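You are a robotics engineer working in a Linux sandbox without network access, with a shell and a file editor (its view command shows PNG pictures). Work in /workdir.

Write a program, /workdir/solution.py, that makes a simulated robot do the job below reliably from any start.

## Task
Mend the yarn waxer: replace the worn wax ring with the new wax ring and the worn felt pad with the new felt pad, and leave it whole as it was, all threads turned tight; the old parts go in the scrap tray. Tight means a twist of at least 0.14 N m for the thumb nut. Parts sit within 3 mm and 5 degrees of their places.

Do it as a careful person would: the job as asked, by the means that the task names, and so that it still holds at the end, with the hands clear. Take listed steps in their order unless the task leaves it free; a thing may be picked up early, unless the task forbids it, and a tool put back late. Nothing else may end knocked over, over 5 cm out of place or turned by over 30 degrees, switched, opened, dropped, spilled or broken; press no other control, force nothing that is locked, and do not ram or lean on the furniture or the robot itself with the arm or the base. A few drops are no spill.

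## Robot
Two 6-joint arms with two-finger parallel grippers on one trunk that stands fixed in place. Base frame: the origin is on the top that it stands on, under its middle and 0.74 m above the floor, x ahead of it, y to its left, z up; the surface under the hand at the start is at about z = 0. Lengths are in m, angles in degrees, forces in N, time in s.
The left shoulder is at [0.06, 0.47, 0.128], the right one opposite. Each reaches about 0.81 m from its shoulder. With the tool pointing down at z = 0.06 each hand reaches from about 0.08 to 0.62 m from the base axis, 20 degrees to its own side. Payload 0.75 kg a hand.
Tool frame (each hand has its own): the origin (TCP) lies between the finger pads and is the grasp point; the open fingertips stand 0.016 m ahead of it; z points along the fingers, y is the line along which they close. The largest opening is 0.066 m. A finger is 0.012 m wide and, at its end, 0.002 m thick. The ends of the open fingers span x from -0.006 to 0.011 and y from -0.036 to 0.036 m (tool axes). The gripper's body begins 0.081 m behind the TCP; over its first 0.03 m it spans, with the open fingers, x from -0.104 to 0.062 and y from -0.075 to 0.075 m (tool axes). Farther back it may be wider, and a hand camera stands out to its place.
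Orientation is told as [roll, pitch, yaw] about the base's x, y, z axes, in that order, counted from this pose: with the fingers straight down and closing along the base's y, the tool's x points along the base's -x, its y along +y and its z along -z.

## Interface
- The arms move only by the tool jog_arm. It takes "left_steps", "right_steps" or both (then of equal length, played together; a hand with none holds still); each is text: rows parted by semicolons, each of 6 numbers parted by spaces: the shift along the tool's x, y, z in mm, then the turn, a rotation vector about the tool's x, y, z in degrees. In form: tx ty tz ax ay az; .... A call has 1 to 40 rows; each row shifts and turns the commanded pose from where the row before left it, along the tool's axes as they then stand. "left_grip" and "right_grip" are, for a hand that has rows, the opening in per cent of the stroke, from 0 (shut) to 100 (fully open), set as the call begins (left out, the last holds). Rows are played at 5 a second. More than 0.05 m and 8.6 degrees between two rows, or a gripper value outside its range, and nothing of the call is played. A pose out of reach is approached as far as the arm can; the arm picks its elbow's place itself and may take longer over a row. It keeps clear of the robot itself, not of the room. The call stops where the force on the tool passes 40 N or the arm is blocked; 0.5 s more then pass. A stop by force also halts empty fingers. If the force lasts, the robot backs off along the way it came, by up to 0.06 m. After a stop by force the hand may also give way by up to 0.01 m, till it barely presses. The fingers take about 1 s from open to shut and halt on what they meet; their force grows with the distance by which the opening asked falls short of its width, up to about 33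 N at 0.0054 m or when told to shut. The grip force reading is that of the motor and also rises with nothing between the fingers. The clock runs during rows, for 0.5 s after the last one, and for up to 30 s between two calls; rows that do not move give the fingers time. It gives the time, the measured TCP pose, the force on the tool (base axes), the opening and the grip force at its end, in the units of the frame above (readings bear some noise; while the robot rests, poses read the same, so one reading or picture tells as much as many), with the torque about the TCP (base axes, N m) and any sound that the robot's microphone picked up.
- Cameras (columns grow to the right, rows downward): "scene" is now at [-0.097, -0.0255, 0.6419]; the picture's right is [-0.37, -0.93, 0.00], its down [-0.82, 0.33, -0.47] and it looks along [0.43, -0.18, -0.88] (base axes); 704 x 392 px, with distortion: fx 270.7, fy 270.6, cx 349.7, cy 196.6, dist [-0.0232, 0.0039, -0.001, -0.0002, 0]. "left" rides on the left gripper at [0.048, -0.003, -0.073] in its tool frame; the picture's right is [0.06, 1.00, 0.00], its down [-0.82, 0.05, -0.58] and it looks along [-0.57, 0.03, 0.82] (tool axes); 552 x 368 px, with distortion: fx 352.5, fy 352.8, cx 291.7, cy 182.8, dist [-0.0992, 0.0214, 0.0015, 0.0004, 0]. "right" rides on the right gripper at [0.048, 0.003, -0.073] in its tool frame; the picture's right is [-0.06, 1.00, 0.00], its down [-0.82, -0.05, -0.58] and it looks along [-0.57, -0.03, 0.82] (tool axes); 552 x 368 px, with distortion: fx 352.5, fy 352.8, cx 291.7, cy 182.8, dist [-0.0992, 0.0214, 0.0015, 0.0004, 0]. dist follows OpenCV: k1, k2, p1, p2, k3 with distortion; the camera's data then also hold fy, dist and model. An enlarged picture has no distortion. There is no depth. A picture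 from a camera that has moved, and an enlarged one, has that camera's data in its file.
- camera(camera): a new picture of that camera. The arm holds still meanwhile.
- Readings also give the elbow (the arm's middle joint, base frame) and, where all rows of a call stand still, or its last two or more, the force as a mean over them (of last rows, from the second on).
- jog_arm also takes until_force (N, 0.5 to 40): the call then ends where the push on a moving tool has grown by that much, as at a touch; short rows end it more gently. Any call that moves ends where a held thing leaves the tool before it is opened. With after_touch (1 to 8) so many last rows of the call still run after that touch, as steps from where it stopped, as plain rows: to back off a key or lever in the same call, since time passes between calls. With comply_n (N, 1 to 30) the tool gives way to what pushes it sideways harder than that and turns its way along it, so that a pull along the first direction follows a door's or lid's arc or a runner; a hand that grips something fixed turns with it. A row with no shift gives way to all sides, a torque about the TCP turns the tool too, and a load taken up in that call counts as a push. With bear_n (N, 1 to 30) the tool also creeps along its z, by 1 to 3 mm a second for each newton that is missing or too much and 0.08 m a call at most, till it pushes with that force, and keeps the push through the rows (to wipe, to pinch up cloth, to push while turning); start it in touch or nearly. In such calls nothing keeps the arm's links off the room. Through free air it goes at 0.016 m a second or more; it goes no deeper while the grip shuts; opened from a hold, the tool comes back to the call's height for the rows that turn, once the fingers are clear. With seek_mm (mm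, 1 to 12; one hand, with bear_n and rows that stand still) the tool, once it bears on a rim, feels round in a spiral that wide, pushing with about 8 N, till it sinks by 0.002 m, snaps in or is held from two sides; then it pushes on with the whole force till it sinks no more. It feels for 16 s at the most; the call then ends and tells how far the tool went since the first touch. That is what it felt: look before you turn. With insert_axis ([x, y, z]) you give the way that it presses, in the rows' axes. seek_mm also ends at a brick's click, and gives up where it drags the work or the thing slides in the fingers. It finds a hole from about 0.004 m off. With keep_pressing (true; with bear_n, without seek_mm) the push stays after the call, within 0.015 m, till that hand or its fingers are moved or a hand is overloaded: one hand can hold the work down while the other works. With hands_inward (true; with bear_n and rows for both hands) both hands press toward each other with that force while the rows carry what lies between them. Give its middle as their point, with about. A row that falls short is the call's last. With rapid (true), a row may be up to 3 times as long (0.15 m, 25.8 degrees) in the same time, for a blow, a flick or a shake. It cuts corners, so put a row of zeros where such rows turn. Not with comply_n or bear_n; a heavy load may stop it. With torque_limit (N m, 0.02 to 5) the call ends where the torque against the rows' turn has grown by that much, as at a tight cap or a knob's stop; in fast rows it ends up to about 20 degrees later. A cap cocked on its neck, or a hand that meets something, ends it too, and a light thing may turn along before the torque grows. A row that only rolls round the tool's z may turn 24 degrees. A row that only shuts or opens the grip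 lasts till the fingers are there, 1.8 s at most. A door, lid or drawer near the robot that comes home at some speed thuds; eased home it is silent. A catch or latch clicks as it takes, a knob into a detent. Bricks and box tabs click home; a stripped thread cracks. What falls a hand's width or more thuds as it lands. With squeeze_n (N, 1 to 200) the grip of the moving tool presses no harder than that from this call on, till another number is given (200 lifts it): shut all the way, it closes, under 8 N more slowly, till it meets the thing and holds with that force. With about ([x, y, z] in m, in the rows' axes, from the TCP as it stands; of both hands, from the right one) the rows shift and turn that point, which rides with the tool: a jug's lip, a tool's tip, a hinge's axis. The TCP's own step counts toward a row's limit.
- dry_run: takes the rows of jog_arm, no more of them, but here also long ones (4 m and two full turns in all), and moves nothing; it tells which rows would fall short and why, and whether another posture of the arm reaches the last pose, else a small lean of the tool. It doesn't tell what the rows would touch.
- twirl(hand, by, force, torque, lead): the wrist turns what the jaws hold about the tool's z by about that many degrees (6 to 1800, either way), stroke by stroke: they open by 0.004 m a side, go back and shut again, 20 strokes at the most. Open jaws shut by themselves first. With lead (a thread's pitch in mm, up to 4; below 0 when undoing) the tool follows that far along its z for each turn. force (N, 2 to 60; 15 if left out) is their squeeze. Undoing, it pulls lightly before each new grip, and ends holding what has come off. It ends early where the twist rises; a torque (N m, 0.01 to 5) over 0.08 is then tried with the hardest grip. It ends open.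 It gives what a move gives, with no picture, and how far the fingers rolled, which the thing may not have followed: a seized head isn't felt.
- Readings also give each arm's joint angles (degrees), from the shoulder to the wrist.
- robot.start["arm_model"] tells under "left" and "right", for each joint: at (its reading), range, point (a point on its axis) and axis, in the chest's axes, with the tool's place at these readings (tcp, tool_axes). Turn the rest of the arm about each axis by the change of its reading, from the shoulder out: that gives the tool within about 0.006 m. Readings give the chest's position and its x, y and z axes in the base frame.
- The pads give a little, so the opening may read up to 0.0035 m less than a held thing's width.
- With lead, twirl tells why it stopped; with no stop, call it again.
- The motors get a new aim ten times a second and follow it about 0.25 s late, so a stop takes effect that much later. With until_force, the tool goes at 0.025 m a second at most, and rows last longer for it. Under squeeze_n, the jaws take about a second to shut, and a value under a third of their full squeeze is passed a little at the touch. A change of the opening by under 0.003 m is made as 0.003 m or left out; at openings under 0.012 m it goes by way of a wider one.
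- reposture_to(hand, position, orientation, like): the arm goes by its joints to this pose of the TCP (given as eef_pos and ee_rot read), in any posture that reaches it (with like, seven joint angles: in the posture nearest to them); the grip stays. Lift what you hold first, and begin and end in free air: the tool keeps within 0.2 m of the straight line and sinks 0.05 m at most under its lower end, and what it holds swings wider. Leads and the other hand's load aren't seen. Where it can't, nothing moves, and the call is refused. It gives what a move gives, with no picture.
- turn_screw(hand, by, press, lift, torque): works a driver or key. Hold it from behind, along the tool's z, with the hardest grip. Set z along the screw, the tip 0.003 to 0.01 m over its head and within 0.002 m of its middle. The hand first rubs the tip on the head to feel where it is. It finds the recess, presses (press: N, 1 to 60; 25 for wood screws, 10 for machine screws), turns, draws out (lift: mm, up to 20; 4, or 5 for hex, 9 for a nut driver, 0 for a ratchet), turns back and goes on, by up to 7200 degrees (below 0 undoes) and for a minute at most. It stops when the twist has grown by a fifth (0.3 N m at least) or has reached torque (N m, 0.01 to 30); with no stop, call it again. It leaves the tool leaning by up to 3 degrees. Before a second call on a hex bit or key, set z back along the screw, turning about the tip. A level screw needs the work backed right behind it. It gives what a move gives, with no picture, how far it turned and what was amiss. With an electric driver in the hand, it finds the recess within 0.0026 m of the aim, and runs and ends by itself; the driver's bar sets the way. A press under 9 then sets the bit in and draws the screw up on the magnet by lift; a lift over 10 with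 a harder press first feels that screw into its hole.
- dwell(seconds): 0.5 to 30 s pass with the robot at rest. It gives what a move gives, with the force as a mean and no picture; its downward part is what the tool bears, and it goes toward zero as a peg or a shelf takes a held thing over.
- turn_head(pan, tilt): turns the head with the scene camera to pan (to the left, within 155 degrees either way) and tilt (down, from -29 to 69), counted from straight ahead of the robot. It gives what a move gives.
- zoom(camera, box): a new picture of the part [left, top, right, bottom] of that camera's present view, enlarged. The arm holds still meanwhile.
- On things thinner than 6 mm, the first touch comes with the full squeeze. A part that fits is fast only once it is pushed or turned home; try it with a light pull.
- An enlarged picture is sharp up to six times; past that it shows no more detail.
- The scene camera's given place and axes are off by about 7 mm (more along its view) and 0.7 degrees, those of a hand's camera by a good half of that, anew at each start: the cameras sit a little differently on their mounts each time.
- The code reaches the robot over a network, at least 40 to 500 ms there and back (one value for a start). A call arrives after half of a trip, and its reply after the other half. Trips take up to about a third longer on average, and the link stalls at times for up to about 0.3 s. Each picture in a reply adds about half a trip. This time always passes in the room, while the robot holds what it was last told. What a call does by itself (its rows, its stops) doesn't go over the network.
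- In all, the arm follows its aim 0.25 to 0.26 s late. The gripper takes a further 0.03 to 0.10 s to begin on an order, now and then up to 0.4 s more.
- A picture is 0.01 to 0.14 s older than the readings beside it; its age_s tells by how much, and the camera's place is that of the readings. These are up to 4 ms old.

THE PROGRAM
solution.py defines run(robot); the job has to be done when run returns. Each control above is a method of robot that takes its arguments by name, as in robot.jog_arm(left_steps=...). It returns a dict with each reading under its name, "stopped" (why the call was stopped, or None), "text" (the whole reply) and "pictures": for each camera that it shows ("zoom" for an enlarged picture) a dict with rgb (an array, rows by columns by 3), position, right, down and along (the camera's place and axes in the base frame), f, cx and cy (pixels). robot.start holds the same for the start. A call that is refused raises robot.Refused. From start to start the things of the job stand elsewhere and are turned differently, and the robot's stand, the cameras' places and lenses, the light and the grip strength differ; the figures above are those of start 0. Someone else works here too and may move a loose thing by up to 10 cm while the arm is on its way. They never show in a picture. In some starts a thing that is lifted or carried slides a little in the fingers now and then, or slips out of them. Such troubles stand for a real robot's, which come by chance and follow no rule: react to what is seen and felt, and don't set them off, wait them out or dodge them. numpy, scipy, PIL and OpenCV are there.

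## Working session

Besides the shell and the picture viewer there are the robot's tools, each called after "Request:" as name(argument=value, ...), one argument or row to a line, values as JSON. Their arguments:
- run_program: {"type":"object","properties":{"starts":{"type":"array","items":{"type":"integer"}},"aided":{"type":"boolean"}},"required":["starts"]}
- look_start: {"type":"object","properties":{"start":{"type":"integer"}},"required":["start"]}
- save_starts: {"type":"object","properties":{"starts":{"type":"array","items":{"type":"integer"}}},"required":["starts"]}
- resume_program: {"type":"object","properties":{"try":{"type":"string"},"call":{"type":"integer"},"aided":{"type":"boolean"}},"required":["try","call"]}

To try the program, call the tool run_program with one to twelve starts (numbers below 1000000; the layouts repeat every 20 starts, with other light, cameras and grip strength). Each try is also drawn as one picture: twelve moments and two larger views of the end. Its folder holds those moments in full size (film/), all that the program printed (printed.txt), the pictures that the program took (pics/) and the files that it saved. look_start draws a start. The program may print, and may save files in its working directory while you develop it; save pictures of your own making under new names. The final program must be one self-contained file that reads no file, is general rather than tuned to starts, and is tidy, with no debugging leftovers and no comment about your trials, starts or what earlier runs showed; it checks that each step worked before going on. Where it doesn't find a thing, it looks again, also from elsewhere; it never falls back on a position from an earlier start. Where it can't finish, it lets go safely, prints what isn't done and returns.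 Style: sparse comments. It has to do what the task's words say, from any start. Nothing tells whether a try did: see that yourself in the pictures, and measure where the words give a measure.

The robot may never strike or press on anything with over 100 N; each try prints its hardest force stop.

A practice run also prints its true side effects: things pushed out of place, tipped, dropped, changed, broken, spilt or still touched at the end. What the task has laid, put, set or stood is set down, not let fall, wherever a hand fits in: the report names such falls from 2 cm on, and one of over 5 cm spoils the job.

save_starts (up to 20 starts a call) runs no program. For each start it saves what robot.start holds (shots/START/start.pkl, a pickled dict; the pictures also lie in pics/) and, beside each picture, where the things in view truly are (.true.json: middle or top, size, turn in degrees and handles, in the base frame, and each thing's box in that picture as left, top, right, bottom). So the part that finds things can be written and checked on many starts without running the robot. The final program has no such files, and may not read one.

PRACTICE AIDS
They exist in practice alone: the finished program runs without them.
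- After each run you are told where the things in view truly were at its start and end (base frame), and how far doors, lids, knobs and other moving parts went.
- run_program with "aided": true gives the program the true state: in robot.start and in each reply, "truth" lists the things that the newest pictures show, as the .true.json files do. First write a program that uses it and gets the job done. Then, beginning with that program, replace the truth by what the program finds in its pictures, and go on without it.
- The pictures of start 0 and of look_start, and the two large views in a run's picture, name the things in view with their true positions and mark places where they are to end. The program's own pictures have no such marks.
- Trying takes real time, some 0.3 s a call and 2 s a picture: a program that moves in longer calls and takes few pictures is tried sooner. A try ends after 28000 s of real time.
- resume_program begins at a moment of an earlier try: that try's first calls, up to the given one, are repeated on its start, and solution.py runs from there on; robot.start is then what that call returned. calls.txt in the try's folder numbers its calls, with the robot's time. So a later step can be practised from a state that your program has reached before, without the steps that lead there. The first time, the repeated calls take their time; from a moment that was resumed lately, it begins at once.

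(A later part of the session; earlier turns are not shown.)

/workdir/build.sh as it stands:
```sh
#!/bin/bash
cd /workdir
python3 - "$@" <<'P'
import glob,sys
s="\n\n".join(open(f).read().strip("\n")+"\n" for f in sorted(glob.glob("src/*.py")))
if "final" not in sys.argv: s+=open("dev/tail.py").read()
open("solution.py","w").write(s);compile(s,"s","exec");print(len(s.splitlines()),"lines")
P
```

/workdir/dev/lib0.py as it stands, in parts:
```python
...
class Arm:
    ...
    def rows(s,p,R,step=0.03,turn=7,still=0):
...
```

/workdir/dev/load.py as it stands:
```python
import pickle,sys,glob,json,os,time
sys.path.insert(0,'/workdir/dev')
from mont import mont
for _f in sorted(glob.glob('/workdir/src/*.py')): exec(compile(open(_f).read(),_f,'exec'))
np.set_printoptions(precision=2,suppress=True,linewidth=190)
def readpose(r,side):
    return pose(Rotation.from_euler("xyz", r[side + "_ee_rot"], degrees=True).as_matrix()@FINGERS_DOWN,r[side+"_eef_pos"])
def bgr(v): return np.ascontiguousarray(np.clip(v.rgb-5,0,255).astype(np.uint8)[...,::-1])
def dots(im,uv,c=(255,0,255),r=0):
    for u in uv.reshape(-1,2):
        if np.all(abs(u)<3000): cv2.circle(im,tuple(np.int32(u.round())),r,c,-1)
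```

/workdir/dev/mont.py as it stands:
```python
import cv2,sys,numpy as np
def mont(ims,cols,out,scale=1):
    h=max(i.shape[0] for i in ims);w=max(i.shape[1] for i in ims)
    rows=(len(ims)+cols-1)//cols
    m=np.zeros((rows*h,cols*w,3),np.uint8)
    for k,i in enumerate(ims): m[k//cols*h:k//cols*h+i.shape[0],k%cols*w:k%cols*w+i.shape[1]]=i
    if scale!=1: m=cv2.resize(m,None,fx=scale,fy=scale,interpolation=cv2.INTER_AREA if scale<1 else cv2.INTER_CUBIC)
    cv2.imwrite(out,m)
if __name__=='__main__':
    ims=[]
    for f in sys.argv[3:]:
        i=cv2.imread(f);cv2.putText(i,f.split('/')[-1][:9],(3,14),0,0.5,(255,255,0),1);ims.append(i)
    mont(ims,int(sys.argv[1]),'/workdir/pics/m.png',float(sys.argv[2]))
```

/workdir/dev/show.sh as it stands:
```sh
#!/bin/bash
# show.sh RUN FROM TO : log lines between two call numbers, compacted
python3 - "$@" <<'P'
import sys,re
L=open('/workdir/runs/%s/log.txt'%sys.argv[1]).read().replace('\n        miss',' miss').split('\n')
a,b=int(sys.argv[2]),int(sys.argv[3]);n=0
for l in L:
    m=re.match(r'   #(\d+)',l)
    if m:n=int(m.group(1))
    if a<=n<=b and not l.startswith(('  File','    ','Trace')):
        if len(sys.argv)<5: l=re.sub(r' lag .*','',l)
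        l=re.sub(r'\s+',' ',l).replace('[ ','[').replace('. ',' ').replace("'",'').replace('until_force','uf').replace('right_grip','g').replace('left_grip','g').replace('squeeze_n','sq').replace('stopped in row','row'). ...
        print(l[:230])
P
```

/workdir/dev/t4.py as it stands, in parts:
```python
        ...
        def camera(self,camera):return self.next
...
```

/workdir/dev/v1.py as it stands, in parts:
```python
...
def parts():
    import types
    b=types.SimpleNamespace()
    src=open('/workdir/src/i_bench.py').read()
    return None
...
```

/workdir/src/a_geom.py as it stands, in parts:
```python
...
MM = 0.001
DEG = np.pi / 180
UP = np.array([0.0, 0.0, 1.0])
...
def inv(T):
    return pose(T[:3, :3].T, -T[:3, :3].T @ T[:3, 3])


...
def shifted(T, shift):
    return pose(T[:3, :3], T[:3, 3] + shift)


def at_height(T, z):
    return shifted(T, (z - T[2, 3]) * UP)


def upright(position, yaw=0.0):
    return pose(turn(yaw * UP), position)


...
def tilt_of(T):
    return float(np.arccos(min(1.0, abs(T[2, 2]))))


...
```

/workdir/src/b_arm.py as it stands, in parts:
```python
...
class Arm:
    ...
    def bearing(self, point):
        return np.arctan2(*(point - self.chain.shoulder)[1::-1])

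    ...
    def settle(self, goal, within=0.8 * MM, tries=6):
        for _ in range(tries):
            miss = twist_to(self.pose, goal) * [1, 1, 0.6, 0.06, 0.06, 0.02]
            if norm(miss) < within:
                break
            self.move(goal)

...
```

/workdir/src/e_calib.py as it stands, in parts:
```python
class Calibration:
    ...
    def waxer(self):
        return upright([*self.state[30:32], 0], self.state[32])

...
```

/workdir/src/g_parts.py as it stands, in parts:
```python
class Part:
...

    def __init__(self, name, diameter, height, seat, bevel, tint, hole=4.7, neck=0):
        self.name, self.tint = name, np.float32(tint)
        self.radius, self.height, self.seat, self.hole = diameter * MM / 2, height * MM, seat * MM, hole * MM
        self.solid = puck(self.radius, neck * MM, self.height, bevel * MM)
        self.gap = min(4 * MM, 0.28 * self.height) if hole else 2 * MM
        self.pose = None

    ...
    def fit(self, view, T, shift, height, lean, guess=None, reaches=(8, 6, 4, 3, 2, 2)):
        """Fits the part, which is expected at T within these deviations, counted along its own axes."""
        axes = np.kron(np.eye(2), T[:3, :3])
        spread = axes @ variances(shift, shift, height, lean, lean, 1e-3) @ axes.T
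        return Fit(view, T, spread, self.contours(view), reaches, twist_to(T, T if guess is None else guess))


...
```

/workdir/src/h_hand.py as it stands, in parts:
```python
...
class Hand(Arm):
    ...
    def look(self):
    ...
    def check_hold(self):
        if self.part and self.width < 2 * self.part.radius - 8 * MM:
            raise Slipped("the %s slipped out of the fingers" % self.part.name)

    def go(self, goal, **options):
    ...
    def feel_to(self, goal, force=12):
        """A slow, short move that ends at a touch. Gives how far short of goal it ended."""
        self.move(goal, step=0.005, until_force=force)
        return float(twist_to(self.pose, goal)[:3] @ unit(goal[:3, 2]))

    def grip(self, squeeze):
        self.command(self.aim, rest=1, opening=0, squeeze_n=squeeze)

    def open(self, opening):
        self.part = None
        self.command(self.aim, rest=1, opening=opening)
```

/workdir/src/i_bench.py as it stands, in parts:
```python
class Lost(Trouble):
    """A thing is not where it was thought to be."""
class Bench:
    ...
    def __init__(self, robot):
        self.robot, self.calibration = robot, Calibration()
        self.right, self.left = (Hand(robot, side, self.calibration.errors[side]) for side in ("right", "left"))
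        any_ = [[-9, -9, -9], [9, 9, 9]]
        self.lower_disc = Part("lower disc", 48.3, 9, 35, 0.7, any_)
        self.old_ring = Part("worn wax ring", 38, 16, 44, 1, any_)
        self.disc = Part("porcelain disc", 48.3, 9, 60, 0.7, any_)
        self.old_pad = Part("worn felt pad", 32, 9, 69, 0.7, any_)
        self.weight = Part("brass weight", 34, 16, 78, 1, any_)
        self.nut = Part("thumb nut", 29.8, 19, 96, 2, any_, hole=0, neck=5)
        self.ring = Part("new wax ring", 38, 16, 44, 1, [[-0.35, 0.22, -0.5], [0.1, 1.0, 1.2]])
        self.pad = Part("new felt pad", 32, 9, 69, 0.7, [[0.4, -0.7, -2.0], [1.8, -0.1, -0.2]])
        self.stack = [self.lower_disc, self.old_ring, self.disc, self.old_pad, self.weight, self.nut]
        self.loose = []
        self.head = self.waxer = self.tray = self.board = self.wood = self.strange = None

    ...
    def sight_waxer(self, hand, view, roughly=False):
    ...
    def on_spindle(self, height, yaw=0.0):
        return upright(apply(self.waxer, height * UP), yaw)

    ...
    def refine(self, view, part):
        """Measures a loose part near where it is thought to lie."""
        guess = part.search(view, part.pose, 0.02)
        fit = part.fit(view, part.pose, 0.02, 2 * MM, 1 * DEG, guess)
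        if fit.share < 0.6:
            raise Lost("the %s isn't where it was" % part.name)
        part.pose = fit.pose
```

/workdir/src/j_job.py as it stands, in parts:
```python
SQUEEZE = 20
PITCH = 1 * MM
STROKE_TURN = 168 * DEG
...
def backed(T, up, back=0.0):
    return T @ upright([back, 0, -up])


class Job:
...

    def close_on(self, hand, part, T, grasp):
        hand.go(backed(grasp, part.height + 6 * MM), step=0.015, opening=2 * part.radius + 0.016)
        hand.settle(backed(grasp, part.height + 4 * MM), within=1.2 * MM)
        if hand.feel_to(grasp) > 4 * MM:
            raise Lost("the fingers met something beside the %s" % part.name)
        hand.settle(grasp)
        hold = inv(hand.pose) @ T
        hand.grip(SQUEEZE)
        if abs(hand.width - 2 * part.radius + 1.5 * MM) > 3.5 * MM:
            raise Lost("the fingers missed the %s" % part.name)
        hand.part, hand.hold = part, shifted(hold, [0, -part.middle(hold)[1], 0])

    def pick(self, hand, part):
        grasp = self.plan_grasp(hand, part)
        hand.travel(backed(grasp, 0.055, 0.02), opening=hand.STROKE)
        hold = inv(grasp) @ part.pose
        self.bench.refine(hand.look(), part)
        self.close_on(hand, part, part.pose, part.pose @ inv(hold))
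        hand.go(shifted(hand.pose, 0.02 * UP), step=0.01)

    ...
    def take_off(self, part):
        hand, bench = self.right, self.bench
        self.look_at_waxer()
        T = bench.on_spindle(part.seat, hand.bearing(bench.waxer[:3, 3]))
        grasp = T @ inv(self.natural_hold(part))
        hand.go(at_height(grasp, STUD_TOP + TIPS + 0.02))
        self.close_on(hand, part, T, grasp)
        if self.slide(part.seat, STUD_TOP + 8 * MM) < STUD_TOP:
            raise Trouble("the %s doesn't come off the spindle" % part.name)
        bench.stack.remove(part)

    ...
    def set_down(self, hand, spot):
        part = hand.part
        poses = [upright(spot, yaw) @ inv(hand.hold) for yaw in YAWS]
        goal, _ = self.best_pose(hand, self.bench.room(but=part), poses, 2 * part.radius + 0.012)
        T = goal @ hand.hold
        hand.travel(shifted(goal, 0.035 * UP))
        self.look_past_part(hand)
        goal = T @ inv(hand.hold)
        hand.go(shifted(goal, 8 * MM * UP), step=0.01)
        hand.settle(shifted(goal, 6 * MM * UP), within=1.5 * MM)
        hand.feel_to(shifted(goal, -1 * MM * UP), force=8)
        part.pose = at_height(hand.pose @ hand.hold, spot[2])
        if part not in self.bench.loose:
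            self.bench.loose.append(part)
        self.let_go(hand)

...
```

View /workdir/pics/m.png

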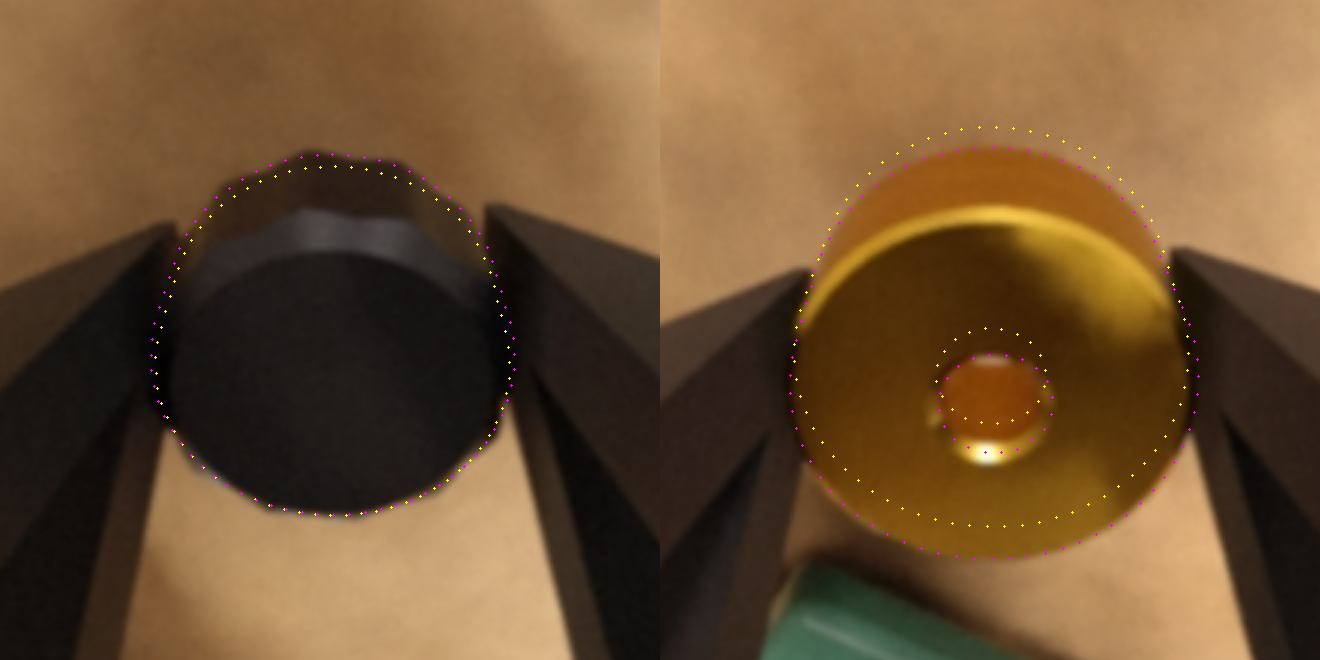

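```bash
cd /workdir && cat > dev/v2.py <<'E'
exec(open('/workdir/dev/load.py').read())
L=pickle.load(open('runs/%s/log.pkl'%sys.argv[1],'rb'))
for e in L:
    if e['kind']=='waxer':
        t=e['truth']['yarn waxer']; print(e['n'],'waxer',e['T'][:3,3]*1e3,'tilt %.2f'%np.degrees(tilt_of(e['T'])),'true',np.array(t['centre'])*1e3, 'cam',e['pose'][:3,3]*1e3)
    else:
        t=e['truth'].get(e['name']); print(e['n'],e['name'],'pred',e['T'][:3,3]*1e3,'fit',e['fit'][:3,3]*1e3,'true bottom',np.array(t['centre'])*1e3-[0,0,t['size'][2]*500], t)
E
python3 dev/v2.py 018_start0; dev/show.sh 018_start0 84 135
```

```text
8 waxer [229.5  -51.78   0.  ] tilt 0.00 true [232. -53.  54.] cam [-92.32  -5.72 638.53]
10 waxer [227.1  -60.08   0.  ] tilt 0.00 true [232. -53.  54.] cam [175.58  91.25 237.32]
13 waxer [233.76 -54.6    0.02] tilt 0.01 true [232. -53.  54.] cam [ 155.7  -206.11  247.13]
17 waxer [235.18 -52.57   0.12] tilt 0.02 true [232. -53.  54.] cam [ 183.27 -159.58  232.53]
97 thumb nut pred [356.43 -82.42  35.8 ] fit [355.7  -83.41  37.47] true bottom [353.  -85.   32.5] {'name': 'thumb nut', 'centre': [0.353, -0.085, 0.042], 'size': [0.03, 0.03, 0.019], 'yaw': -116.0, 'tilt': 1, 'foot_top_z': [0.032, 0.052]}
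105 waxer [235.02 -53.21  -0.16] tilt 0.05 true [232. -54.  54.] cam [ 182.49 -173.96  240.57]
122 brass weight pred [ 177.8  -207.95   38.54] fit [ 178.26 -207.54   42.73] true bottom [ 175. -207.   42.] {'name': 'brass weight', 'centre': [0.175, -0.207, 0.05], 'size': [0.034, 0.034, 0.016], 'yaw': -74.0, 'tilt': 0, 'foot_top_z': [0.041, 0.058]}
130 waxer [235.54 -52.64   0.09] tilt 0.02 true [232. -54.  54.] cam [ 184.59 -159.35  232.64]
 #84 r [0 0 -0.5 0 0 -168 ] p [240.1 -57.9 112.3] F [0.1 3 -0.2] tz -0.05 w 28.1 
 #85 r [0 0 0 0 0 0.] {g: 63.54} p [242.2 -59.5 112.3] F [0.9 1.8 -2.2] tz 0.03 w 42.3 
grip_nut (after #85)
 #86 r [0 0 0 0 0 167.9] p [241.9 -60 113.5] F [-0.8 -2.9 -2.4] tz -0.02 w 42.3 
 #87 r [0.4 -1.6 2.1 0.2 -0.1 0.1] p [242.1 -59.5 113.6] F [0.9 1.9 -0.9] tz -0.01 w 42.3 miss [0.9 0.7 1.3]
 #88 r [0.3 -1.1 1.7 0.3 -0.2 -0.1] p [241.7 -59.4 113.8] F [1.2 1 -1.5] tz 0.00 w 42.3 miss [0.5 0.8 1.5]
 #89 r [-0.2 -0.7 1.8 0.3 -0.2 -0.1] p [241.4 -60.7 111.6] F [1.1 4.1 1.4] tz -0.03 w 42.3 miss [0.2 -0.5 -0.8]
 #90 r [0 0 0 0 0 0.] {sq: 200, g: 0.0} p [241.8 -60.6 112 ] F [0.8 0.9 0.3] tz 0.01 w 28.7 
 #91 r [0 0 -0.5 0 0 -168 ] p [240 -58.6 112.4] F [3.6 6.5 1 ] tz -0.04 w 28.7 
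nut_lifts (after #91)
 #92 r [-0.2 -1.1 -12.6 0.9 -0.6 0.1] {uf: 20} p [239.9 -58.8 116.5] F [1.5 4.9 -6 ] tz 0.02 w 28.7 miss [-0.2 -0.3 -1 ]
slide (after #92)
 #93 r [2 -1.1 -10 0.2 0.7 -0 ] {uf: 18} p [240.9 -62.2 127.4] F [0.1 0.1 -3.6] tz 0.00 w 28.7 miss [-0.1 -2.9 1.2]
park thumb nut (after #93)
free_spot thumb nut (after #93)
set_down right (after #93)
 #94 r [1.1 -0.3 -20.3 0 0 0.2] p [241.8 -61 146.3] F [-0.4 1.3 -3.6] tz 0.01 w 28.7 miss [0.7 1 -1.4]
 #95 r [31 -116.4 13.6 -1.7 1 62.1] p [367.1 -87.4 149.3] F [-5.3 -6.6 -3 ] tz -0.01 w 28.7 miss [2.6 0.5 2.5]
 #96 r [2.4 9.5 108.6 0.4 0.5 -1.4] p [359.9 -90.1 45.2] F [0.3 1.2 3.1] tz 0.02 w 28.7 miss [-3.4 -1.2 1 ]
look_past_part right (after #96)
 #97 camera {camera: right}
 fit thumb nut at [355.7 -83.4 37.5] moved [-0.7 -1 1.7] [1.9 -1 ] share 0.73
 #98 r [-10.5 -2.3 25.2 -0.2 1.6 0.2] p [363.6 -87.1 15.2] F [-4.7 -6.3 0.3] tz -0.03 w 28.7 miss [-0.3 0.7 -0.3]
 #99 r [3.2 0.5 12.8 -0.1 0.6 0.1] {uf: 8} p [365 -85.7 13.8] F [-2.7 -3.7 -0.1] tz 0.01 w 28.7 STOP row 3 (right hand): touch; the miss [1.1 2.1 7.3]
let_go right (after #99)
 #100 r [0 0 0 0 0 0.] {g: 63.24} p [364.5 -85.5 15.3] F [-4.3 -6.2 0.8] tz 0.01 w 41.8 
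 #101 r [-3.9 -2.3 -34.5 0.2 -1.6 0.2] p [366.9 -82.2 34.7] F [0.1 0.3 -3.3] tz 0.04 w 41.8 miss [1.7 2.6 -0.6]
 #102 r [3.4 -5.2 -100.6 -0 1.3 0.8] p [371.3 -75.4 137.7] F [0.4 0 -3.2] tz -0.02 w 41.8 miss [3.3 5.7 -9.2]
take_off brass weight (after #102)
look_at_waxer (after #102)
 #103 r [0.2 -0.5 -9.4 -0 -0 0.1] p [371.4 -75 148.4] F [-0.7 -0.8 -3.5] tz -0.01 w 41.8 miss [0 0.2 1.5]
 #104 r [127.6 115 -1.9 0.6 -4.7 -7.9] {g: 100.0} p [212.8 -134.8 160.6] F [2.5 6 1.2] tz 0.03 w 65.8 miss [-1.9 -11 6.4]
 #105 camera {camera: right}
 waxer [235 -53.2 -0.2] tilt 0.05 errR [-0.1 -1.2 0.2 2.8 -1.5 -0.9]
 #106 r [-88.8 5.9 26.7 -0.5 1.9 0.1] p [242.1 -54.7 134.8] F [-3.1 -6.4 -2.1] tz -0.01 w 65.8 miss [-0.8 2.5 -1.5]
close_on right brass weight (after #106)
 #107 r [5 -1.8 26.8 -0.1 0.6 0 ] {g: 75.64} p [241.2 -58.3 112.5] F [-0.1 -0.2 2.6] tz -0.02 w 49.6 miss [-1.4 -0.8 0.3]
 #108 r [-4.9 -1 -1.7 0.2 -0.5 -0.2] p [243.4 -56.5 109.6] F [-3 -6.3 -1.6] tz -0.02 w 49.6 miss [0.8 1.1 -0.6]
 #109 r [5.2 0.3 -6 0 -0.5 -0.3] p [242.8 -58.9 107.1] F [3.5 8.3 -0.3] tz 0.00 w 49.6 miss [0.2 -1.3 -3.2]
 #110 r [-2.9 0.8 -5 0 -0.9 0 ] p [243.4 -58.7 109.9] F [1.4 2.6 -2 ] tz 0.03 w 49.6 miss [0.8 -1.1 -0.4]
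 #111 r [-0.7 1.2 -0.4 -0.1 -0.2 -0 ] p [242.5 -58.4 110.1] F [-0.3 1 -3.1] tz 0.02 w 49.6 miss [-0.1 -0.8 -0.1]
 #112 r [3.3 1.4 32.4 0 1.7 -0.2] {uf: 12} p [242.5 -58 92.6] F [-0.1 0.1 2.6] tz -0.02 w 49.6 miss [0.1 -0.2 2.4]
 #113 r [-0.8 0.1 1.7 0.1 0.2 -0 ] p [242.2 -58.2 91.5] F [0.2 0.7 2.3] tz 0.02 w 49.6 miss [-0.2 -0.4 1.3]
 #114 r [-0.9 -0 0.7 0.1 -0 -0.1] p [242.1 -58.1 89.9] F [-0.4 -0.9 2.1] tz 0.01 w 49.6 miss [-0.3 -0.3 -0.3]
 #115 r [0 0 0 0 0 0.] {sq: 20, g: 0.0} p [242.1 -57.4 88.5] F [-1.7 -2.7 2.1] tz 0.01 w 33.6 
slide (after #115)
 #116 r [-1.4 -2.1 -25.9 -0.2 -1.3 0.3] {uf: 18} p [241.7 -57 97.4] F [1.4 2.7 -5 ] tz -0.02 w 33.6 miss [-0.7 1.1 -5.2]
 #117 r [0.7 -1.7 -17.6 -0 -0.7 0.2] {uf: 18} p [241.8 -57 115.7] F [0 1 -4.3] tz -0.03 w 33.6 miss [-0.8 0.8 0.5]
 #118 r [0.3 -1.4 -12.1 -0 0.2 0.2] {uf: 18} p [243.4 -58.3 127.6] F [-0.3 0.4 -4.4] tz 0.02 w 33.6 miss [0.7 -0.6 -0.3]
park brass weight (after #118)
free_spot brass weight (after #118)
set_down right (after #118)
 #119 r [-0.3 -0.8 -19.5 0 0 0.1] p [244.2 -56.1 146.4] F [0.7 1.1 -4.6] tz -0.01 w 33.6 miss [0.6 1.9 -0.8]
 #120 r [162.7 -16.3 9 0.1 0.4 6.5] p [188 -207.9 152.9] F [2.2 5.1 0.5] tz -0.01 w 33.6 miss [-0.1 -3.6 2.5]
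 #121 r [1 7.7 106 -0 2 -0.7] p [184.4 -212 54 ] F [0.5 -0.4 1.8] tz -0.06 w 33.6 miss [-2 -6.8 3.8]
look_past_part right (after #121)
 #122 camera {camera: right}
 fit brass weight at [178.3 -207.5 42.7] moved [0.5 0.4 4.2] [-0.1 -2.4] share 0.84
 #123 r [-7.6 2.1 33.7 -2.8 1.1 0.4] p [185.8 -206 19.1] F [0.2 0 1.7] tz 0.05 w 33.6 miss [0.6 0.2 0.6]
 #124 r [0.7 0.9 2.6 0.1 0.2 -0.6] p [184.7 -206.7 15.4] F [-0.7 0 0.8] tz -0.08 w 33.6 miss [-0.5 -0.5 -1.1]
 #125 r [-0.6 -0.1 5.7 0 -0.3 -0.4] {uf: 8} p [184.6 -207 14.4] F [-0.4 -0.1 -0.4] tz 0.03 w 33.6 STOP row 2 (right hand): touch; the miss [-0.6 -0.8 4.9]
let_go right (after #125)
 #126 r [0 0 0 0 0 0.] {g: 69.59} p [183.3 -206.5 15.1] F [-0.5 0.1 0.6] tz 0.00 w 45.5 
 #127 r [-7.4 -0.4 -29.1 -0 -1.6 0.1] p [186.2 -201.9 37.6] F [-1.1 -0.8 -3.8] tz -0.02 w 45.5 miss [1.3 4.4 2.6]
 #128 r [-4.2 -0.3 -110.2 0.4 -0 0.4] p [193 -193.1 147.5] F [0.1 0.9 -3.6] tz -0.04 w 45.5 miss [4.6 7.8 -2.3]
take_off worn felt pad (after #128)
look_at_waxer (after #128)
 #129 r [-71.9 14 -1.4 2.8 0.3 -6.4] {g: 100.0} p [213.8 -123.2 151.2] F [-1.2 -4.3 -1.9] tz -0.01 w 66.1 miss [-0.8 1.3 -2.6]
 #130 camera {camera: right}
 waxer [235.5 -52.6 0.1] tilt 0.02 errR [-0.1 -1.1 0.2 2.8 -1.6 -0.9]
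 #131 r [-75.2 -1.3 12.3 -0.2 -0.4 0.1] p [242.1 -54.5 134.3] F [-2.9 -6.2 -1.5] tz -0.07 w 66.1 miss [-1.2 2.4 -2.3]
close_on right worn felt pad (after #131)
 #132 r [6 -0 42.8 -0.3 0.2 -0 ] {g: 72.62} p [242.4 -60.4 96.7] F [0.7 1 2.3] tz 0.00 w 48.1 miss [-0.4 -3 1.5]
 #133 r [-7.1 1.6 -0.8 0 -0.7 -0.1] p [243.1 -58.1 91.7] F [-1.5 -4.5 -0.1] tz 0.00 w 48.1 miss [0.3 -0.6 -1.5]
 #134 r [4.3 1.3 15.4 0.1 0.7 -0.2] {uf: 12} p [243.3 -58.1 81.4] F [-0.4 1.2 1.7] tz 0.00 w 48.1 miss [0.7 -0.5 1.2]
 #135 r [-1.5 0.6 -0.2 0 -0 -0.1] p [242.7 -58 80.8] F [-1.6 -3.4 3.5] tz 0.00 w 48.1 miss [0.1 -0.4 0.6]
```

```bash
cd /workdir && python3 - <<'E'
import re
def sub(f,a,b,n=1):
    s=open(f).read(); assert s.count(a)>=1,(f,a); open(f,'w').write(s.replace(a,b) if n==0 else s.replace(a,b,n))
sub('src/g_parts.py','def __init__(self, name, diameter, height, seat, bevel, tint, hole=4.7, neck=0):\n        self.name, self.tint = name, np.float32(tint)',
 'def __init__(self, name, diameter, height, seat, bevel, tint, hole=4.7, neck=0, squeeze=16):\n        self.name, self.tint, self.squeeze = name, np.float32(tint), squeeze')
sub('src/h_hand.py','self.width < 2 * self.part.radius - 8 * MM','self.width < 1.2 * self.part.radius')
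sub('src/i_bench.py','32, 9, 69, 0.7, any_)','32, 9, 69, 0.7, any_, squeeze=9)')
sub('src/i_bench.py','[1.8, -0.1, -0.2]])','[1.8, -0.1, -0.2]], squeeze=9)')
sub('src/i_bench.py','0.02, 2 * MM, 1 * DEG, guess)','0.02, 4 * MM, 1 * DEG, guess)')
sub('src/j_job.py','SQUEEZE = 20\n','')
sub('src/j_job.py','''    def close_on(self, hand, part, T, grasp):
        hand.go(backed(grasp, part.height + 6 * MM), step=0.015, opening=2 * part.radius + 0.016)
        hand.settle(''','''    def close_on(self, hand, part, T, grasp, measure):
        hand.go(backed(grasp, part.height + 8 * MM), step=0.015, opening=2 * part.radius + 0.016)
        hold = inv(grasp) @ T
        T = measure(hand.look())
        grasp = T @ inv(hold)
        hand.settle(''')
sub('src/j_job.py','''        hold = inv(hand.pose) @ T
        hand.grip(SQUEEZE)
        if abs(hand.width - 2 * part.radius + 1.5 * MM) > 3.5 * MM:
            raise Lost("the fingers missed the %s" % part.name)
''','''        hand.grip(part.squeeze)
        hold = inv(hand.pose) @ T
        if abs(hand.width - 2 * part.radius + 2.5 * MM) > 4.5 * MM:
            raise Lost("the fingers missed the %s" % part.name)
''')
sub('src/j_job.py','''        self.close_on(hand, part, part.pose, part.pose @ inv(hold))
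''','''        self.close_on(hand, part, part.pose, part.pose @ inv(hold), lambda view: self.bench.refine(view, part))
''')
sub('src/i_bench.py','        part.pose = fit.pose\n','        part.pose = fit.pose\n        return part.pose\n')
sub('src/j_job.py','''        self.close_on(hand, part, T, grasp)
        if self.slide''','''
        def measure(view):
            bench.sight_waxer(hand, view)
            return bench.on_spindle(part.seat, hand.bearing(bench.waxer[:3, 3]))
        self.close_on(hand, part, T, grasp, measure)
        if self.slide''')
sub('src/j_job.py','part.pose = at_height(hand.pose @ hand.hold, spot[2])','part.pose = upright((hand.pose @ hand.hold)[:3, 3])')
sub('src/j_job.py','hand.feel_to(shifted(goal, -1 * MM * UP), force=8)','hand.feel_to(shifted(goal, -3 * MM * UP), force=8)')
E
./build.sh
```

```text
1220 lines
```

Request:
run_program(
  starts=[0],
  aided=true,
)

```text
start 0: the program ran to its end; ended at 205 s after 148 calls; force stops 0; side effects: waxer base is still touched; picture: runs/019_start0/film.png
truly, at the start (base frame, m): yarn waxer middle [0.232, -0.053, 0.054], turned -66.0 degrees; porcelain disc middle [0.232, -0.053, 0.039], turned -66.0 degrees; wax ring middle [0.263, 0.159, 0.02], turned 143.0 degrees; porcelain disc middle [0.232, -0.053, 0.064], turned -66.0 degrees; felt pad middle [0.18, 0.205, 0.017], turned -45.0 degrees; brass weight middle [0.232, -0.053, 0.086], turned -66.0 degrees; thumb nut middle [0.232, -0.053, 0.105], turned -66.0 degrees; scrap tray top [0.344, -0.312, 0.004], turned -83.0 degrees; scrap tray middle [0.344, -0.312, 0.011], turned -83.0 degrees; waxer parts board middle [0.288, 0.201, 0.006], turned -84.0 degrees; leaflet middle [0.552, -0.024, 0.133],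 turned -87.0 degrees
truly, at the end (base frame, m): yarn waxer middle [0.232, -0.054, 0.054], turned -66.0 degrees; porcelain disc middle [0.233, -0.054, 0.04], turned -66.0 degrees; wax ring middle [0.263, 0.159, 0.02], turned 143.0 degrees; porcelain disc middle [0.233, -0.054, 0.065], turned -66.0 degrees; felt pad middle [0.18, 0.205, 0.017], turned -45.0 degrees; brass weight middle [0.192, -0.215, 0.008], turned -72.0 degrees; thumb nut middle [0.357, -0.082, 0.01], turned -118.0 degrees; worn wax ring middle [0.233, -0.054, 0.052], turned -66.0 degrees; worn felt pad middle [0.232, -0.054, 0.074], turned -64.0 degrees; scrap tray top [0.344, -0.312, 0.004], turned -83.0 degrees; waxer parts board middle [0.288, 0.201, 0.006], turned -84.0 degrees; scrap tray middle [0.344, -0.312, 0.011], turned -83.0 degrees; leaflet middle [0.552, -0.024, 0.133], turned -87.0 degrees
 mend
    self.take_off(part)
    ~~~~~~~~~~~~~^^^^^^
  File "solution.py", line 1192, in g
    r = f(self, *a, **k)
  File "solution.py", line 983, in take_off
    if self.slide(part.seat, STUD_TOP + 8 * MM) < STUD_TOP:
       ~~~~~~~~~~^^^^^^^^^^^^^^^^^^^^^^^^^^^^^^
  File "solution.py", line 1192, in g
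    r = f(self, *a, **k)
  File "solution.py", line 967, in slide
    hand.check_hold()
    ~~~~~~~~~~~~~~~^^
  File "solution.py", line 693, in check_hold
    raise Slipped("the %s slipped out of the fingers" % self.part.name)
<run_path>.Slipped: the worn felt pad slipped out of the fingers
```

```bash
cd /workdir && python3 dev/v2.py 019_start0 | cut -c1-150; dev/show.sh 019_start0 104 150
```

```text
8 waxer [229.53 -51.78   0.  ] tilt 0.00 true [232. -53.  54.] cam [-92.32  -5.71 638.53]
10 waxer [227.1  -59.98   0.  ] tilt 0.00 true [232. -53.  54.] cam [173.34  91.66 238.23]
13 waxer [233.65 -54.6    0.02] tilt 0.01 true [232. -53.  54.] cam [ 155.75 -205.88  247.01]
17 waxer [235.15 -52.32   0.13] tilt 0.03 true [232. -53.  54.] cam [ 182.83 -159.17  232.53]
100 thumb nut pred [358.2  -79.62  36.21] fit [357.63 -80.6   37.91] true bottom [355.  -83.   33.5] {'name': 'thumb nut', 'centre': [0.355, -0.083, 0
108 waxer [234.9  -52.88  -0.17] tilt 0.04 true [232. -54.  54.] cam [ 182.52 -170.61  237.72]
111 waxer [237.31 -50.45   0.32] tilt 0.02 true [232. -54.  54.] cam [215.85 -92.5  196.7 ]
130 brass weight pred [ 193.53 -218.31   36.31] fit [ 194.27 -217.06   36.95] true bottom [ 188. -220.   36.] {'name': 'brass weight', 'centre': [0.18
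138 waxer [237.55 -49.85  -0.18] tilt 0.05 true [232. -54.  54.] cam [ 186.45 -157.28  233.3 ]
141 waxer [238.3  -49.72   0.32] tilt 0.06 true [232. -54.  54.] cam [216.43 -93.11 177.74]
 #104 r [0 0 0 0 0 0.] {g: 63.24} p [365.2 -86.2 16.5] F [-4.8 -6.3 0.2] tz -0.03 w 41.8 
 #105 r [-3.7 -2.3 -34.5 0.2 -1.6 0.2] p [367.5 -82.3 35.6] F [0 1 -3.8] tz 0.00 w 41.8 miss [1.4 3 -0.9]
 #106 r [4.2 -5 -99.6 -0 1.3 0.8] p [371.2 -76.1 139.6] F [-1.1 -0.8 -2.8] tz 0.01 w 41.8 miss [2.6 5 -7.3]
take_off brass weight (after #106)
look_at_waxer (after #106)
 #107 r [126 116 -10.3 0.9 -5.5 -7.4] {g: 100.0} p [213.1 -131.4 158.2] F [1.8 5.9 0.8] tz 0.01 w 65.8 miss [-1.6 -7.6 4.3]
 #108 camera {camera: right}
 waxer [234.9 -52.9 -0.2] tilt 0.04 errR [-0.2 -1.2 0.2 2.9 -1.5 -1.1]
 #109 r [-85.8 4.7 23.8 -0.5 2.2 -0.2] p [242.3 -56.7 136 ] F [-3.5 -6.5 -1.9] tz 0.02 w 65.8 miss [-0.4 0.2 -0.2]
close_on right brass weight (after #109)
 #110 r [2.9 0.2 26.1 -0.1 0.4 -0.3] {g: 75.64} p [241.8 -58.1 115.8] F [0.1 -0.1 1.6] tz 0.00 w 49.9 miss [-0.7 -0.9 1.8]
 #111 camera {camera: right}
 waxer [237.3 -50.5 0.3] tilt 0.02 errR [-0.3 -0.3 -0.7 2.8 -1.3 -1.1]
 #112 r [-4 0.1 1.2 -0 -0.4 0.1] p [241.7 -57.6 110.7] F [-2.3 -6 -0.2] tz -0.01 w 49.9 miss [-0.5 -0.2 -1.9]
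 #113 r [0.5 -0.9 -10.7 0.2 -1.5 0.1] p [242.4 -56.2 110.8] F [0.7 0.2 -2.7] tz -0.01 w 49.9 miss [0.2 1.2 -1.8]
 #114 r [2.4 -0.4 -0.5 0 0.1 0.1] p [242.4 -56.1 112.9] F [2.6 5.3 -1.7] tz 0.03 w 49.9 miss [0.2 1.3 0.4]
 #115 r [1.4 -0.4 0.5 0 0.1 0.1] p [241.9 -57.2 113.4] F [3.3 7.9 0.2] tz 0.01 w 49.9 miss [-0.3 0.2 0.9]
 #116 r [1.2 1 30.1 0 1.4 -0.1] {uf: 12} p [242.3 -60.1 95.5] F [0.5 0.9 3.2] tz -0.01 w 49.9 miss [0.3 -2.5 2.9]
 #117 r [-6.1 1.6 -1.5 -0.1 -0.4 -0.1] p [243.5 -57.1 91.5] F [-2.9 -6.1 -0.4] tz 0.05 w 49.9 miss [1.6 0.6 -1.1]
 #118 r [2.2 0.7 -6.9 -0.1 -0.6 -0.1] p [243.1 -57 91.5] F [0.6 0.3 -1.9] tz 0.03 w 49.9 miss [1.2 0.6 -1.1]
 #119 r [1.5 0.6 -0.7 -0.1 0.1 -0.1] p [242.7 -57.2 91.7] F [2.6 4.5 -2 ] tz 0.00 w 49.9 miss [0.7 0.4 -0.9]
 #120 r [0.8 0.3 -0.7 -0.1 -0 -0.1] p [240.8 -56.6 92.1] F [3.8 7.3 -0.1] tz 0.00 w 49.9 miss [-1.2 1.1 -0.5]
 #121 r [0.2 -2.3 -0.4 0.3 -0.2 0.1] p [240.9 -57.7 91.8] F [4.3 8 0.3] tz 0.00 w 49.9 miss [-1.1 -0.1 -0.8]
 #122 r [-2.3 -1.2 -2.1 -0 -0.3 0.3] p [241.7 -58.5 92.3] F [-0.7 -2.1 -2.3] tz 0.01 w 49.9 miss [-0.3 -0.8 -0.3]
 #123 r [0 0 0 0 0 0.] {sq: 16, g: 0.0} p [242.2 -57.1 94 ] F [-0.3 0.4 -0.2] tz 0.01 w 33.6 
slide (after #123)
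 #124 r [-1.4 -0.6 -13.9 0 -0.2 0.1] {uf: 18} p [242 -56.7 101.2] F [0 0.5 -4.5] tz 0.01 w 33.6 miss [-0.3 0.3 -5.5]
 #125 r [-0 -1.2 -17.9 0.1 -0.5 0 ] {uf: 18} p [243.4 -56.2 120 ] F [0.4 -0.2 -4.9] tz 0.01 w 33.6 miss [0.9 0.6 0.7]
 #126 r [0.6 0.3 -11.8 -0 -0.3 -0 ] {uf: 18} p [243.2 -56.2 131.2] F [1.1 0.9 -5.5] tz 0.01 w 33.6 miss [0.6 0.4 -0.7]
park brass weight (after #126)
free_spot brass weight (after #126)
set_down right (after #126)
 #127 r [-0.6 -0.8 -17.6 0 0 0.1] p [244.1 -54 149.2] F [0 0.8 -4.7] tz 0.00 w 33.6 miss [0.7 1.9 0.2]
 #128 r [169.3 -37.5 12.6 -0.1 0.8 6.3] p [205.2 -221.1 154 ] F [2.1 3.7 -0.2] tz -0.02 w 33.6 miss [-0 -3.9 4.2]
 #129 r [2.6 8.3 104.2 -0.3 2.3 -0.9] p [197.4 -225.2 53.5] F [0.7 0.3 0.7] tz -0.02 w 33.6 miss [-6.1 -7.1 1.4]
look_past_part right (after #129)
 #130 camera {camera: right}
 fit brass weight at [194.3 -217.1 37 ] moved [0.7 1.3 0.6] [0.9 0.4] share 0.78
 #131 r [-9.4 -0 27.1 0.6 0.1 -0.5] p [202.5 -218.4 25.9] F [0.5 0.5 1.7] tz -0.04 w 33.6 miss [0.6 0.7 1.2]
 #132 r [2.2 0.4 3.7 0.1 0.2 0.3] p [201.3 -219.4 22.7] F [1.1 0.6 1.1] tz -0.03 w 33.6 miss [-0.5 -0.3 -0 ]
 #133 r [-0.4 0.4 8.5 0 0.1 0.2] {uf: 8} p [201.2 -219.8 17.2] F [0.6 0.3 -2.3] tz 0.02 w 33.6 STOP row 2 (right hand): touch; the miss [-0.5 -0.7 3.4]
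let_go right (after #133)
 #134 r [0 0 0 0 0 0.] {g: 69.59} p [201.2 -220.7 17.3] F [1.3 2.2 -1.3] tz -0.03 w 45.5 
 #135 r [-7.6 -1.3 -28.8 0.1 -1.6 0.3] p [202.9 -216.8 41.2] F [0.6 0 -4.5] tz 0.05 w 45.5 miss [1.2 3.4 4.2]
 #136 r [-6.2 -7.2 -106.3 0.6 -0 1 ] p [208.1 -207.9 146 ] F [0.4 -0.4 -2.7] tz -0.03 w 45.5 miss [3.1 8 -4.1]
take_off worn felt pad (after #136)
look_at_waxer (after #136)
 #137 r [-77 36.6 -4.8 -0.9 0.9 -6.3] {g: 100.0} p [213.8 -124.4 151.9] F [-1.8 -4.7 -1 ] tz 0.01 w 65.5 miss [-0.3 0.5 -2.7]
 #138 camera {camera: right}
 waxer [237.6 -49.9 -0.2] tilt 0.05 errR [-0.2 -0.3 -0.7 2.7 -1.3 -1.1]
 #139 r [-76.5 0.5 12.2 -0.1 -0.5 -0.6] p [242.7 -52.9 137.8] F [-1.5 -2.7 -0.4] tz -0.01 w 65.5 miss [-0.3 3.4 -0.2]
close_on right worn felt pad (after #139)
 #140 r [7.9 -0.1 43 0.1 0.1 -0.2] {g: 72.62} p [241.8 -59.5 98.2] F [0 1 3.1] tz 0.00 w 47.6 miss [-0.7 -2.6 -0.2]
 #141 camera {camera: right}
 waxer [238.3 -49.7 0.3] tilt 0.06 errR [-0.2 -0.1 -1 2.6 -1.3 -1 ]
 #142 r [-6.5 0.5 -2 -0.1 -0.1 0 ] p [243.2 -56.7 94.8] F [-3.2 -7.2 -0.8] tz 0.02 w 47.6 miss [0.6 0.9 -0.9]
 #143 r [3.2 -0 -6.7 -0 -0.6 0 ] p [243.1 -56.9 94.7] F [2.2 5.6 0 ] tz -0.02 w 47.6 miss [0.5 0.7 -1 ]
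 #144 r [1 1.1 21.5 -0 0.8 -0.1] {uf: 12} p [242.2 -58 85 ] F [0.4 1.5 3 ] tz -0.03 w 47.6 miss [-0.2 -0.3 2.4]
 #145 r [-3.4 -0.1 -0.9 0.1 -0.1 -0.1] p [242.3 -57.8 82.4] F [-2.4 -6.8 -0.8] tz 0.05 w 47.6 miss [-0.1 -0 -0.3]
 #146 r [0 0 0 0 0 0.] {sq: 9, g: 0.0} p [242.2 -56.7 82.1] F [-1.2 -2.1 2.2] tz -0.04 w 27.8 
slide (after #146)
 #147 r [-1.1 -1.5 -21.2 0 -1.2 0.1] {uf: 18} p [241.6 -57.3 86.4] F [-1.5 -1.2 -12.6] tz -0.02 w 27.8 miss [-1.3 -0.4 -7.5]
 #148 r [-1.3 -1.7 -18.9 0 -0.9 0.2] {uf: 18} p [243.3 -53.4 111.2] F [0.1 -0.1 0.1] tz -0.02 w 5.2 STOP row 4 (right hand): the held thing left the tool; the commanded pose is now the miss [0.2 3.2 5.8]
<run_path>.Slipped: the worn felt pad slipped out of the fingers
```

```bash
cd /workdir && ls runs/019_start0/pics | grep png | tr '\n' ' '; python3 - <<'E'
import cv2,glob
f=sorted(glob.glob('/workdir/runs/019_start0/pics/*right.png'))
a=cv2.imread(f[-1]);b=cv2.imread(f[-4])
import numpy as np
g=lambda i:(255*(i/255.)**0.7).astype('uint8')
cv2.imwrite('/workdir/pics/m.png',cv2.resize(np.hstack([g(b)[100:,100:480],g(a)[100:,100:480]]),None,fx=2,fy=2,interpolation=cv2.INTER_CUBIC))
E
```

```text
000_left.png 000_right.png 000_scene.png 002_right.png 005_left.png 007_scene.png 008_zoom.png 009_zoom.png 011_left.png 015_right.png 018_zoom.png 020_right.png 122_right.png 131_right.png 134_right.png 155_right.png 164_right.png 167_right.png 
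```

View /workdir/pics/m.png

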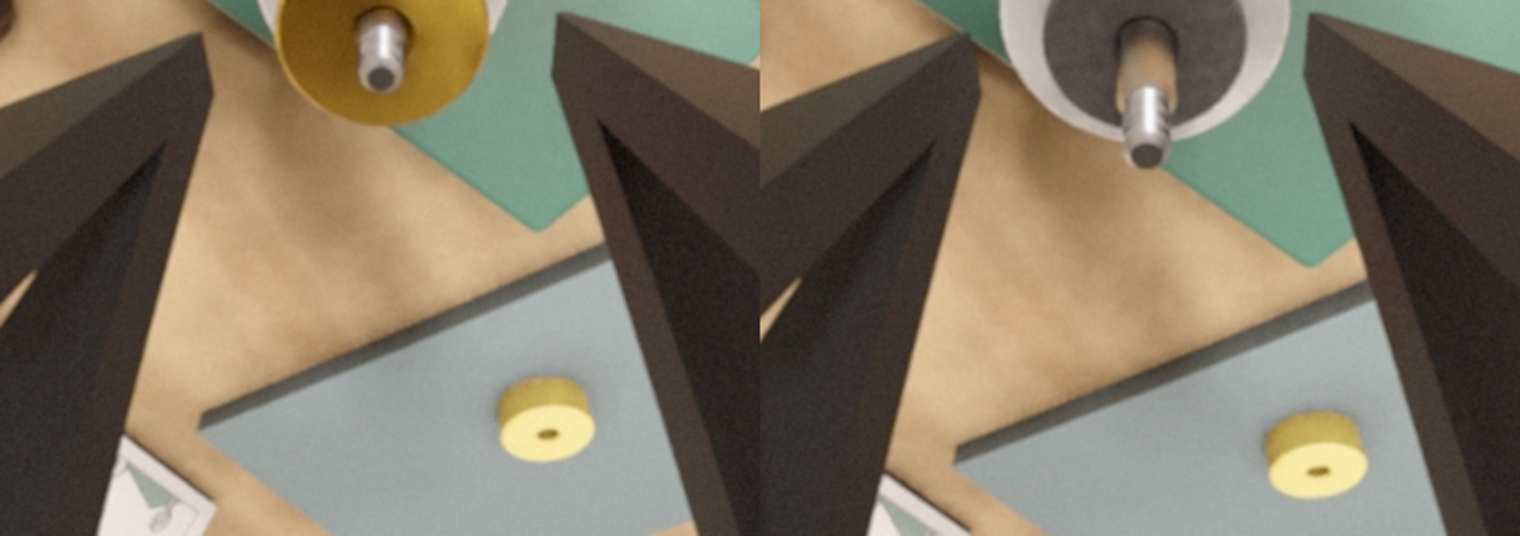

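```bash
cd /workdir && df -h . | tail -1; nproc; tail -8 runs/019_start0/calls.txt | cut -c1-200; cat > solution.py <<'E'
import numpy as np
np.set_printoptions(precision=1,suppress=True)
def run(robot):
    def j(rows,**k):
        r=robot.jog_arm(right_steps=rows,**k)
        t={t['name']:t for t in r.get('truth') or []}.get('worn felt pad',{})
        print(rows[:12],np.array(r['right_eef_pos'])*1e3,np.array(r['right_ft_force']),'w%.1f'%(r['right_gripper_width']*1e3),r['right_gripper_force'],r['stopped'] or '',t.get('centre'),t.get('tilt'))
    j("0 0 0 0 0 0",right_grip=0,squeeze_n=25)
    j("0 0 -8 0 0 0")
    for i in range(12):
        j("0 0 -3 0 0 0")
    robot.camera(camera='right')
E
```

```text
/dev/vda        252G  1.8G   80G   3% /
2
141 194.7 s camera
142 195.6 s jog_arm
143 196.4 s jog_arm
144 198.0 s jog_arm
145 198.8 s jog_arm
146 201.0 s jog_arm
147 202.6 s jog_arm
148 205.2 s jog_arm
```

Request:
resume_program(
  try="runs/019_start0",
  call=145,
  aided=true,
)

```text
start 0: the program ran to its end; ended at 211 s after 15 calls; force stops 0; side effects: waxer worn felt is still touched; waxer worn wax does not stay where it was left; picture: runs/020_start0/film.png
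truly, at the start (base frame, m): yarn waxer middle [0.232, -0.053, 0.054], turned -66.0 degrees; porcelain disc middle [0.232, -0.053, 0.039], turned -66.0 degrees; wax ring middle [0.263, 0.159, 0.02], turned 143.0 degrees; porcelain disc middle [0.232, -0.053, 0.064], turned -66.0 degrees; felt pad middle [0.18, 0.205, 0.017], turned -45.0 degrees; brass weight middle [0.232, -0.053, 0.086], turned -66.0 degrees; thumb nut middle [0.232, -0.053, 0.105], turned -66.0 degrees; scrap tray top [0.344, -0.312, 0.004], turned -83.0 degrees; scrap tray middle [0.344, -0.312, 0.011], turned -83.0 degrees; waxer parts board middle [0.288, 0.201, 0.006], turned -84.0 degrees; leaflet middle [0.552, -0.024, 0.133], turned -87.0 degrees
truly, at the end (base frame, m): yarn waxer middle [0.23, -0.059, 0.063], turned -69.0 degrees; porcelain disc middle [0.23, -0.06, 0.049], turned -69.0 degrees; wax ring middle [0.263, 0.159, 0.02], turned 143.0 degrees; porcelain disc middle [0.23, -0.059, 0.074], turned -69.0 degrees; felt pad middle [0.18, 0.205, 0.017], turned -45.0 degrees; brass weight middle [0.192, -0.215, 0.008], turned -72.0 degrees; thumb nut middle [0.357, -0.082, 0.01], turned -118.0 degrees; worn felt pad middle [0.23, -0.059, 0.089], turned -66.0 degrees; scrap tray top [0.344, -0.312, 0.004], turned -83.0 degrees; waxer parts board middle [0.288, 0.201, 0.006], turned -84.0 degrees; scrap tray middle [0.344, -0.312, 0.011], turned -83.0 degrees; leaflet middle [0.552, -0.024, 0.133], turned -87.0 degrees
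0 0 0 0 0 0 [242.1 -56.8  82.2] [-3.1 -5.6  0.9] w25.5 20.7  None None
0 0 -8 0 0 0 [242.1 -56.6  82.2] [ -1.7  -2.4 -11.1] w25.5 20.5  None None
0 0 -3 0 0 0 [241.8 -57.3  82.6] [ -2.3  -1.1 -14.6] w25.5 20.9  None None
0 0 -3 0 0 0 [241.4 -58.7  82.9] [ -2.1  -4.1 -18.3] w25.5 21.1  None None
0 0 -3 0 0 0 [240.7 -60.4  83.4] [ -3.1  -5.8 -20.2] w25.5 21.0  None None
0 0 -3 0 0 0 [240.5 -60.9  84. ] [ -2.4  -5.7 -19.8] w25.5 21.2  None None
0 0 -3 0 0 0 [239.8 -62.1  84.7] [ -4.8 -10.5 -22.6] w25.5 20.5  None None
0 0 -3 0 0 0 [239.5 -62.7  85.3] [ -3.6  -9.6 -24.4] w25.5 21.2  None None
0 0 -3 0 0 0 [239.4 -62.7  87.5] [ -4.2  -9.8 -24.4] w25.5 20.7  None None
0 0 -3 0 0 0 [239.6 -62.   89.4] [ -2.6  -8.  -25.6] w25.8 22.3  None None
0 0 -3 0 0 0 [239.7 -61.7  90.8] [ -3.2  -8.  -25.6] w25.8 21.8  None None
0 0 -3 0 0 0 [239.8 -61.8  93.1] [ -2.7  -7.1 -25.1] w25.8 22.1  None None
0 0 -3 0 0 0 [240.3 -60.8  95.8] [ -2.7  -8.6 -25.1] w25.8 22.1  None None
0 0 -3 0 0 0 [240.2 -60.6  97.9] [ -3.5  -6.  -25.6] w25.8 22.0  None None
```

```bash
cd /workdir && cat > solution.py <<'E'
import numpy as np
np.set_printoptions(precision=1,suppress=True)
def run(robot):
    def j(rows,**k):
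        r=robot.jog_arm(right_steps=rows,**k)
        print(rows[:12],list(k.values()),np.array(r['right_eef_pos'])*1e3,np.array(r['right_ft_force']),'w%.1f'%(r['right_gripper_width']*1e3),r['right_gripper_force'],r['stopped'] or '')
    Z="0 0 0 0 0 0"
    for s in (1,2,3,4,6):
        j(Z,right_grip=0,squeeze_n=s)
        j(Z+";"+Z+";"+Z)
        if s in (2,6): robot.camera(camera='right')
        j(Z,right_grip=62)
    j(Z,right_grip=0,squeeze_n=2)
    j("0 0 -8 0 0 0")
    for i in range(7):
        j("0 0 -5 0 0 0")
    robot.camera(camera='right')
E
```

```text
(no output)
```

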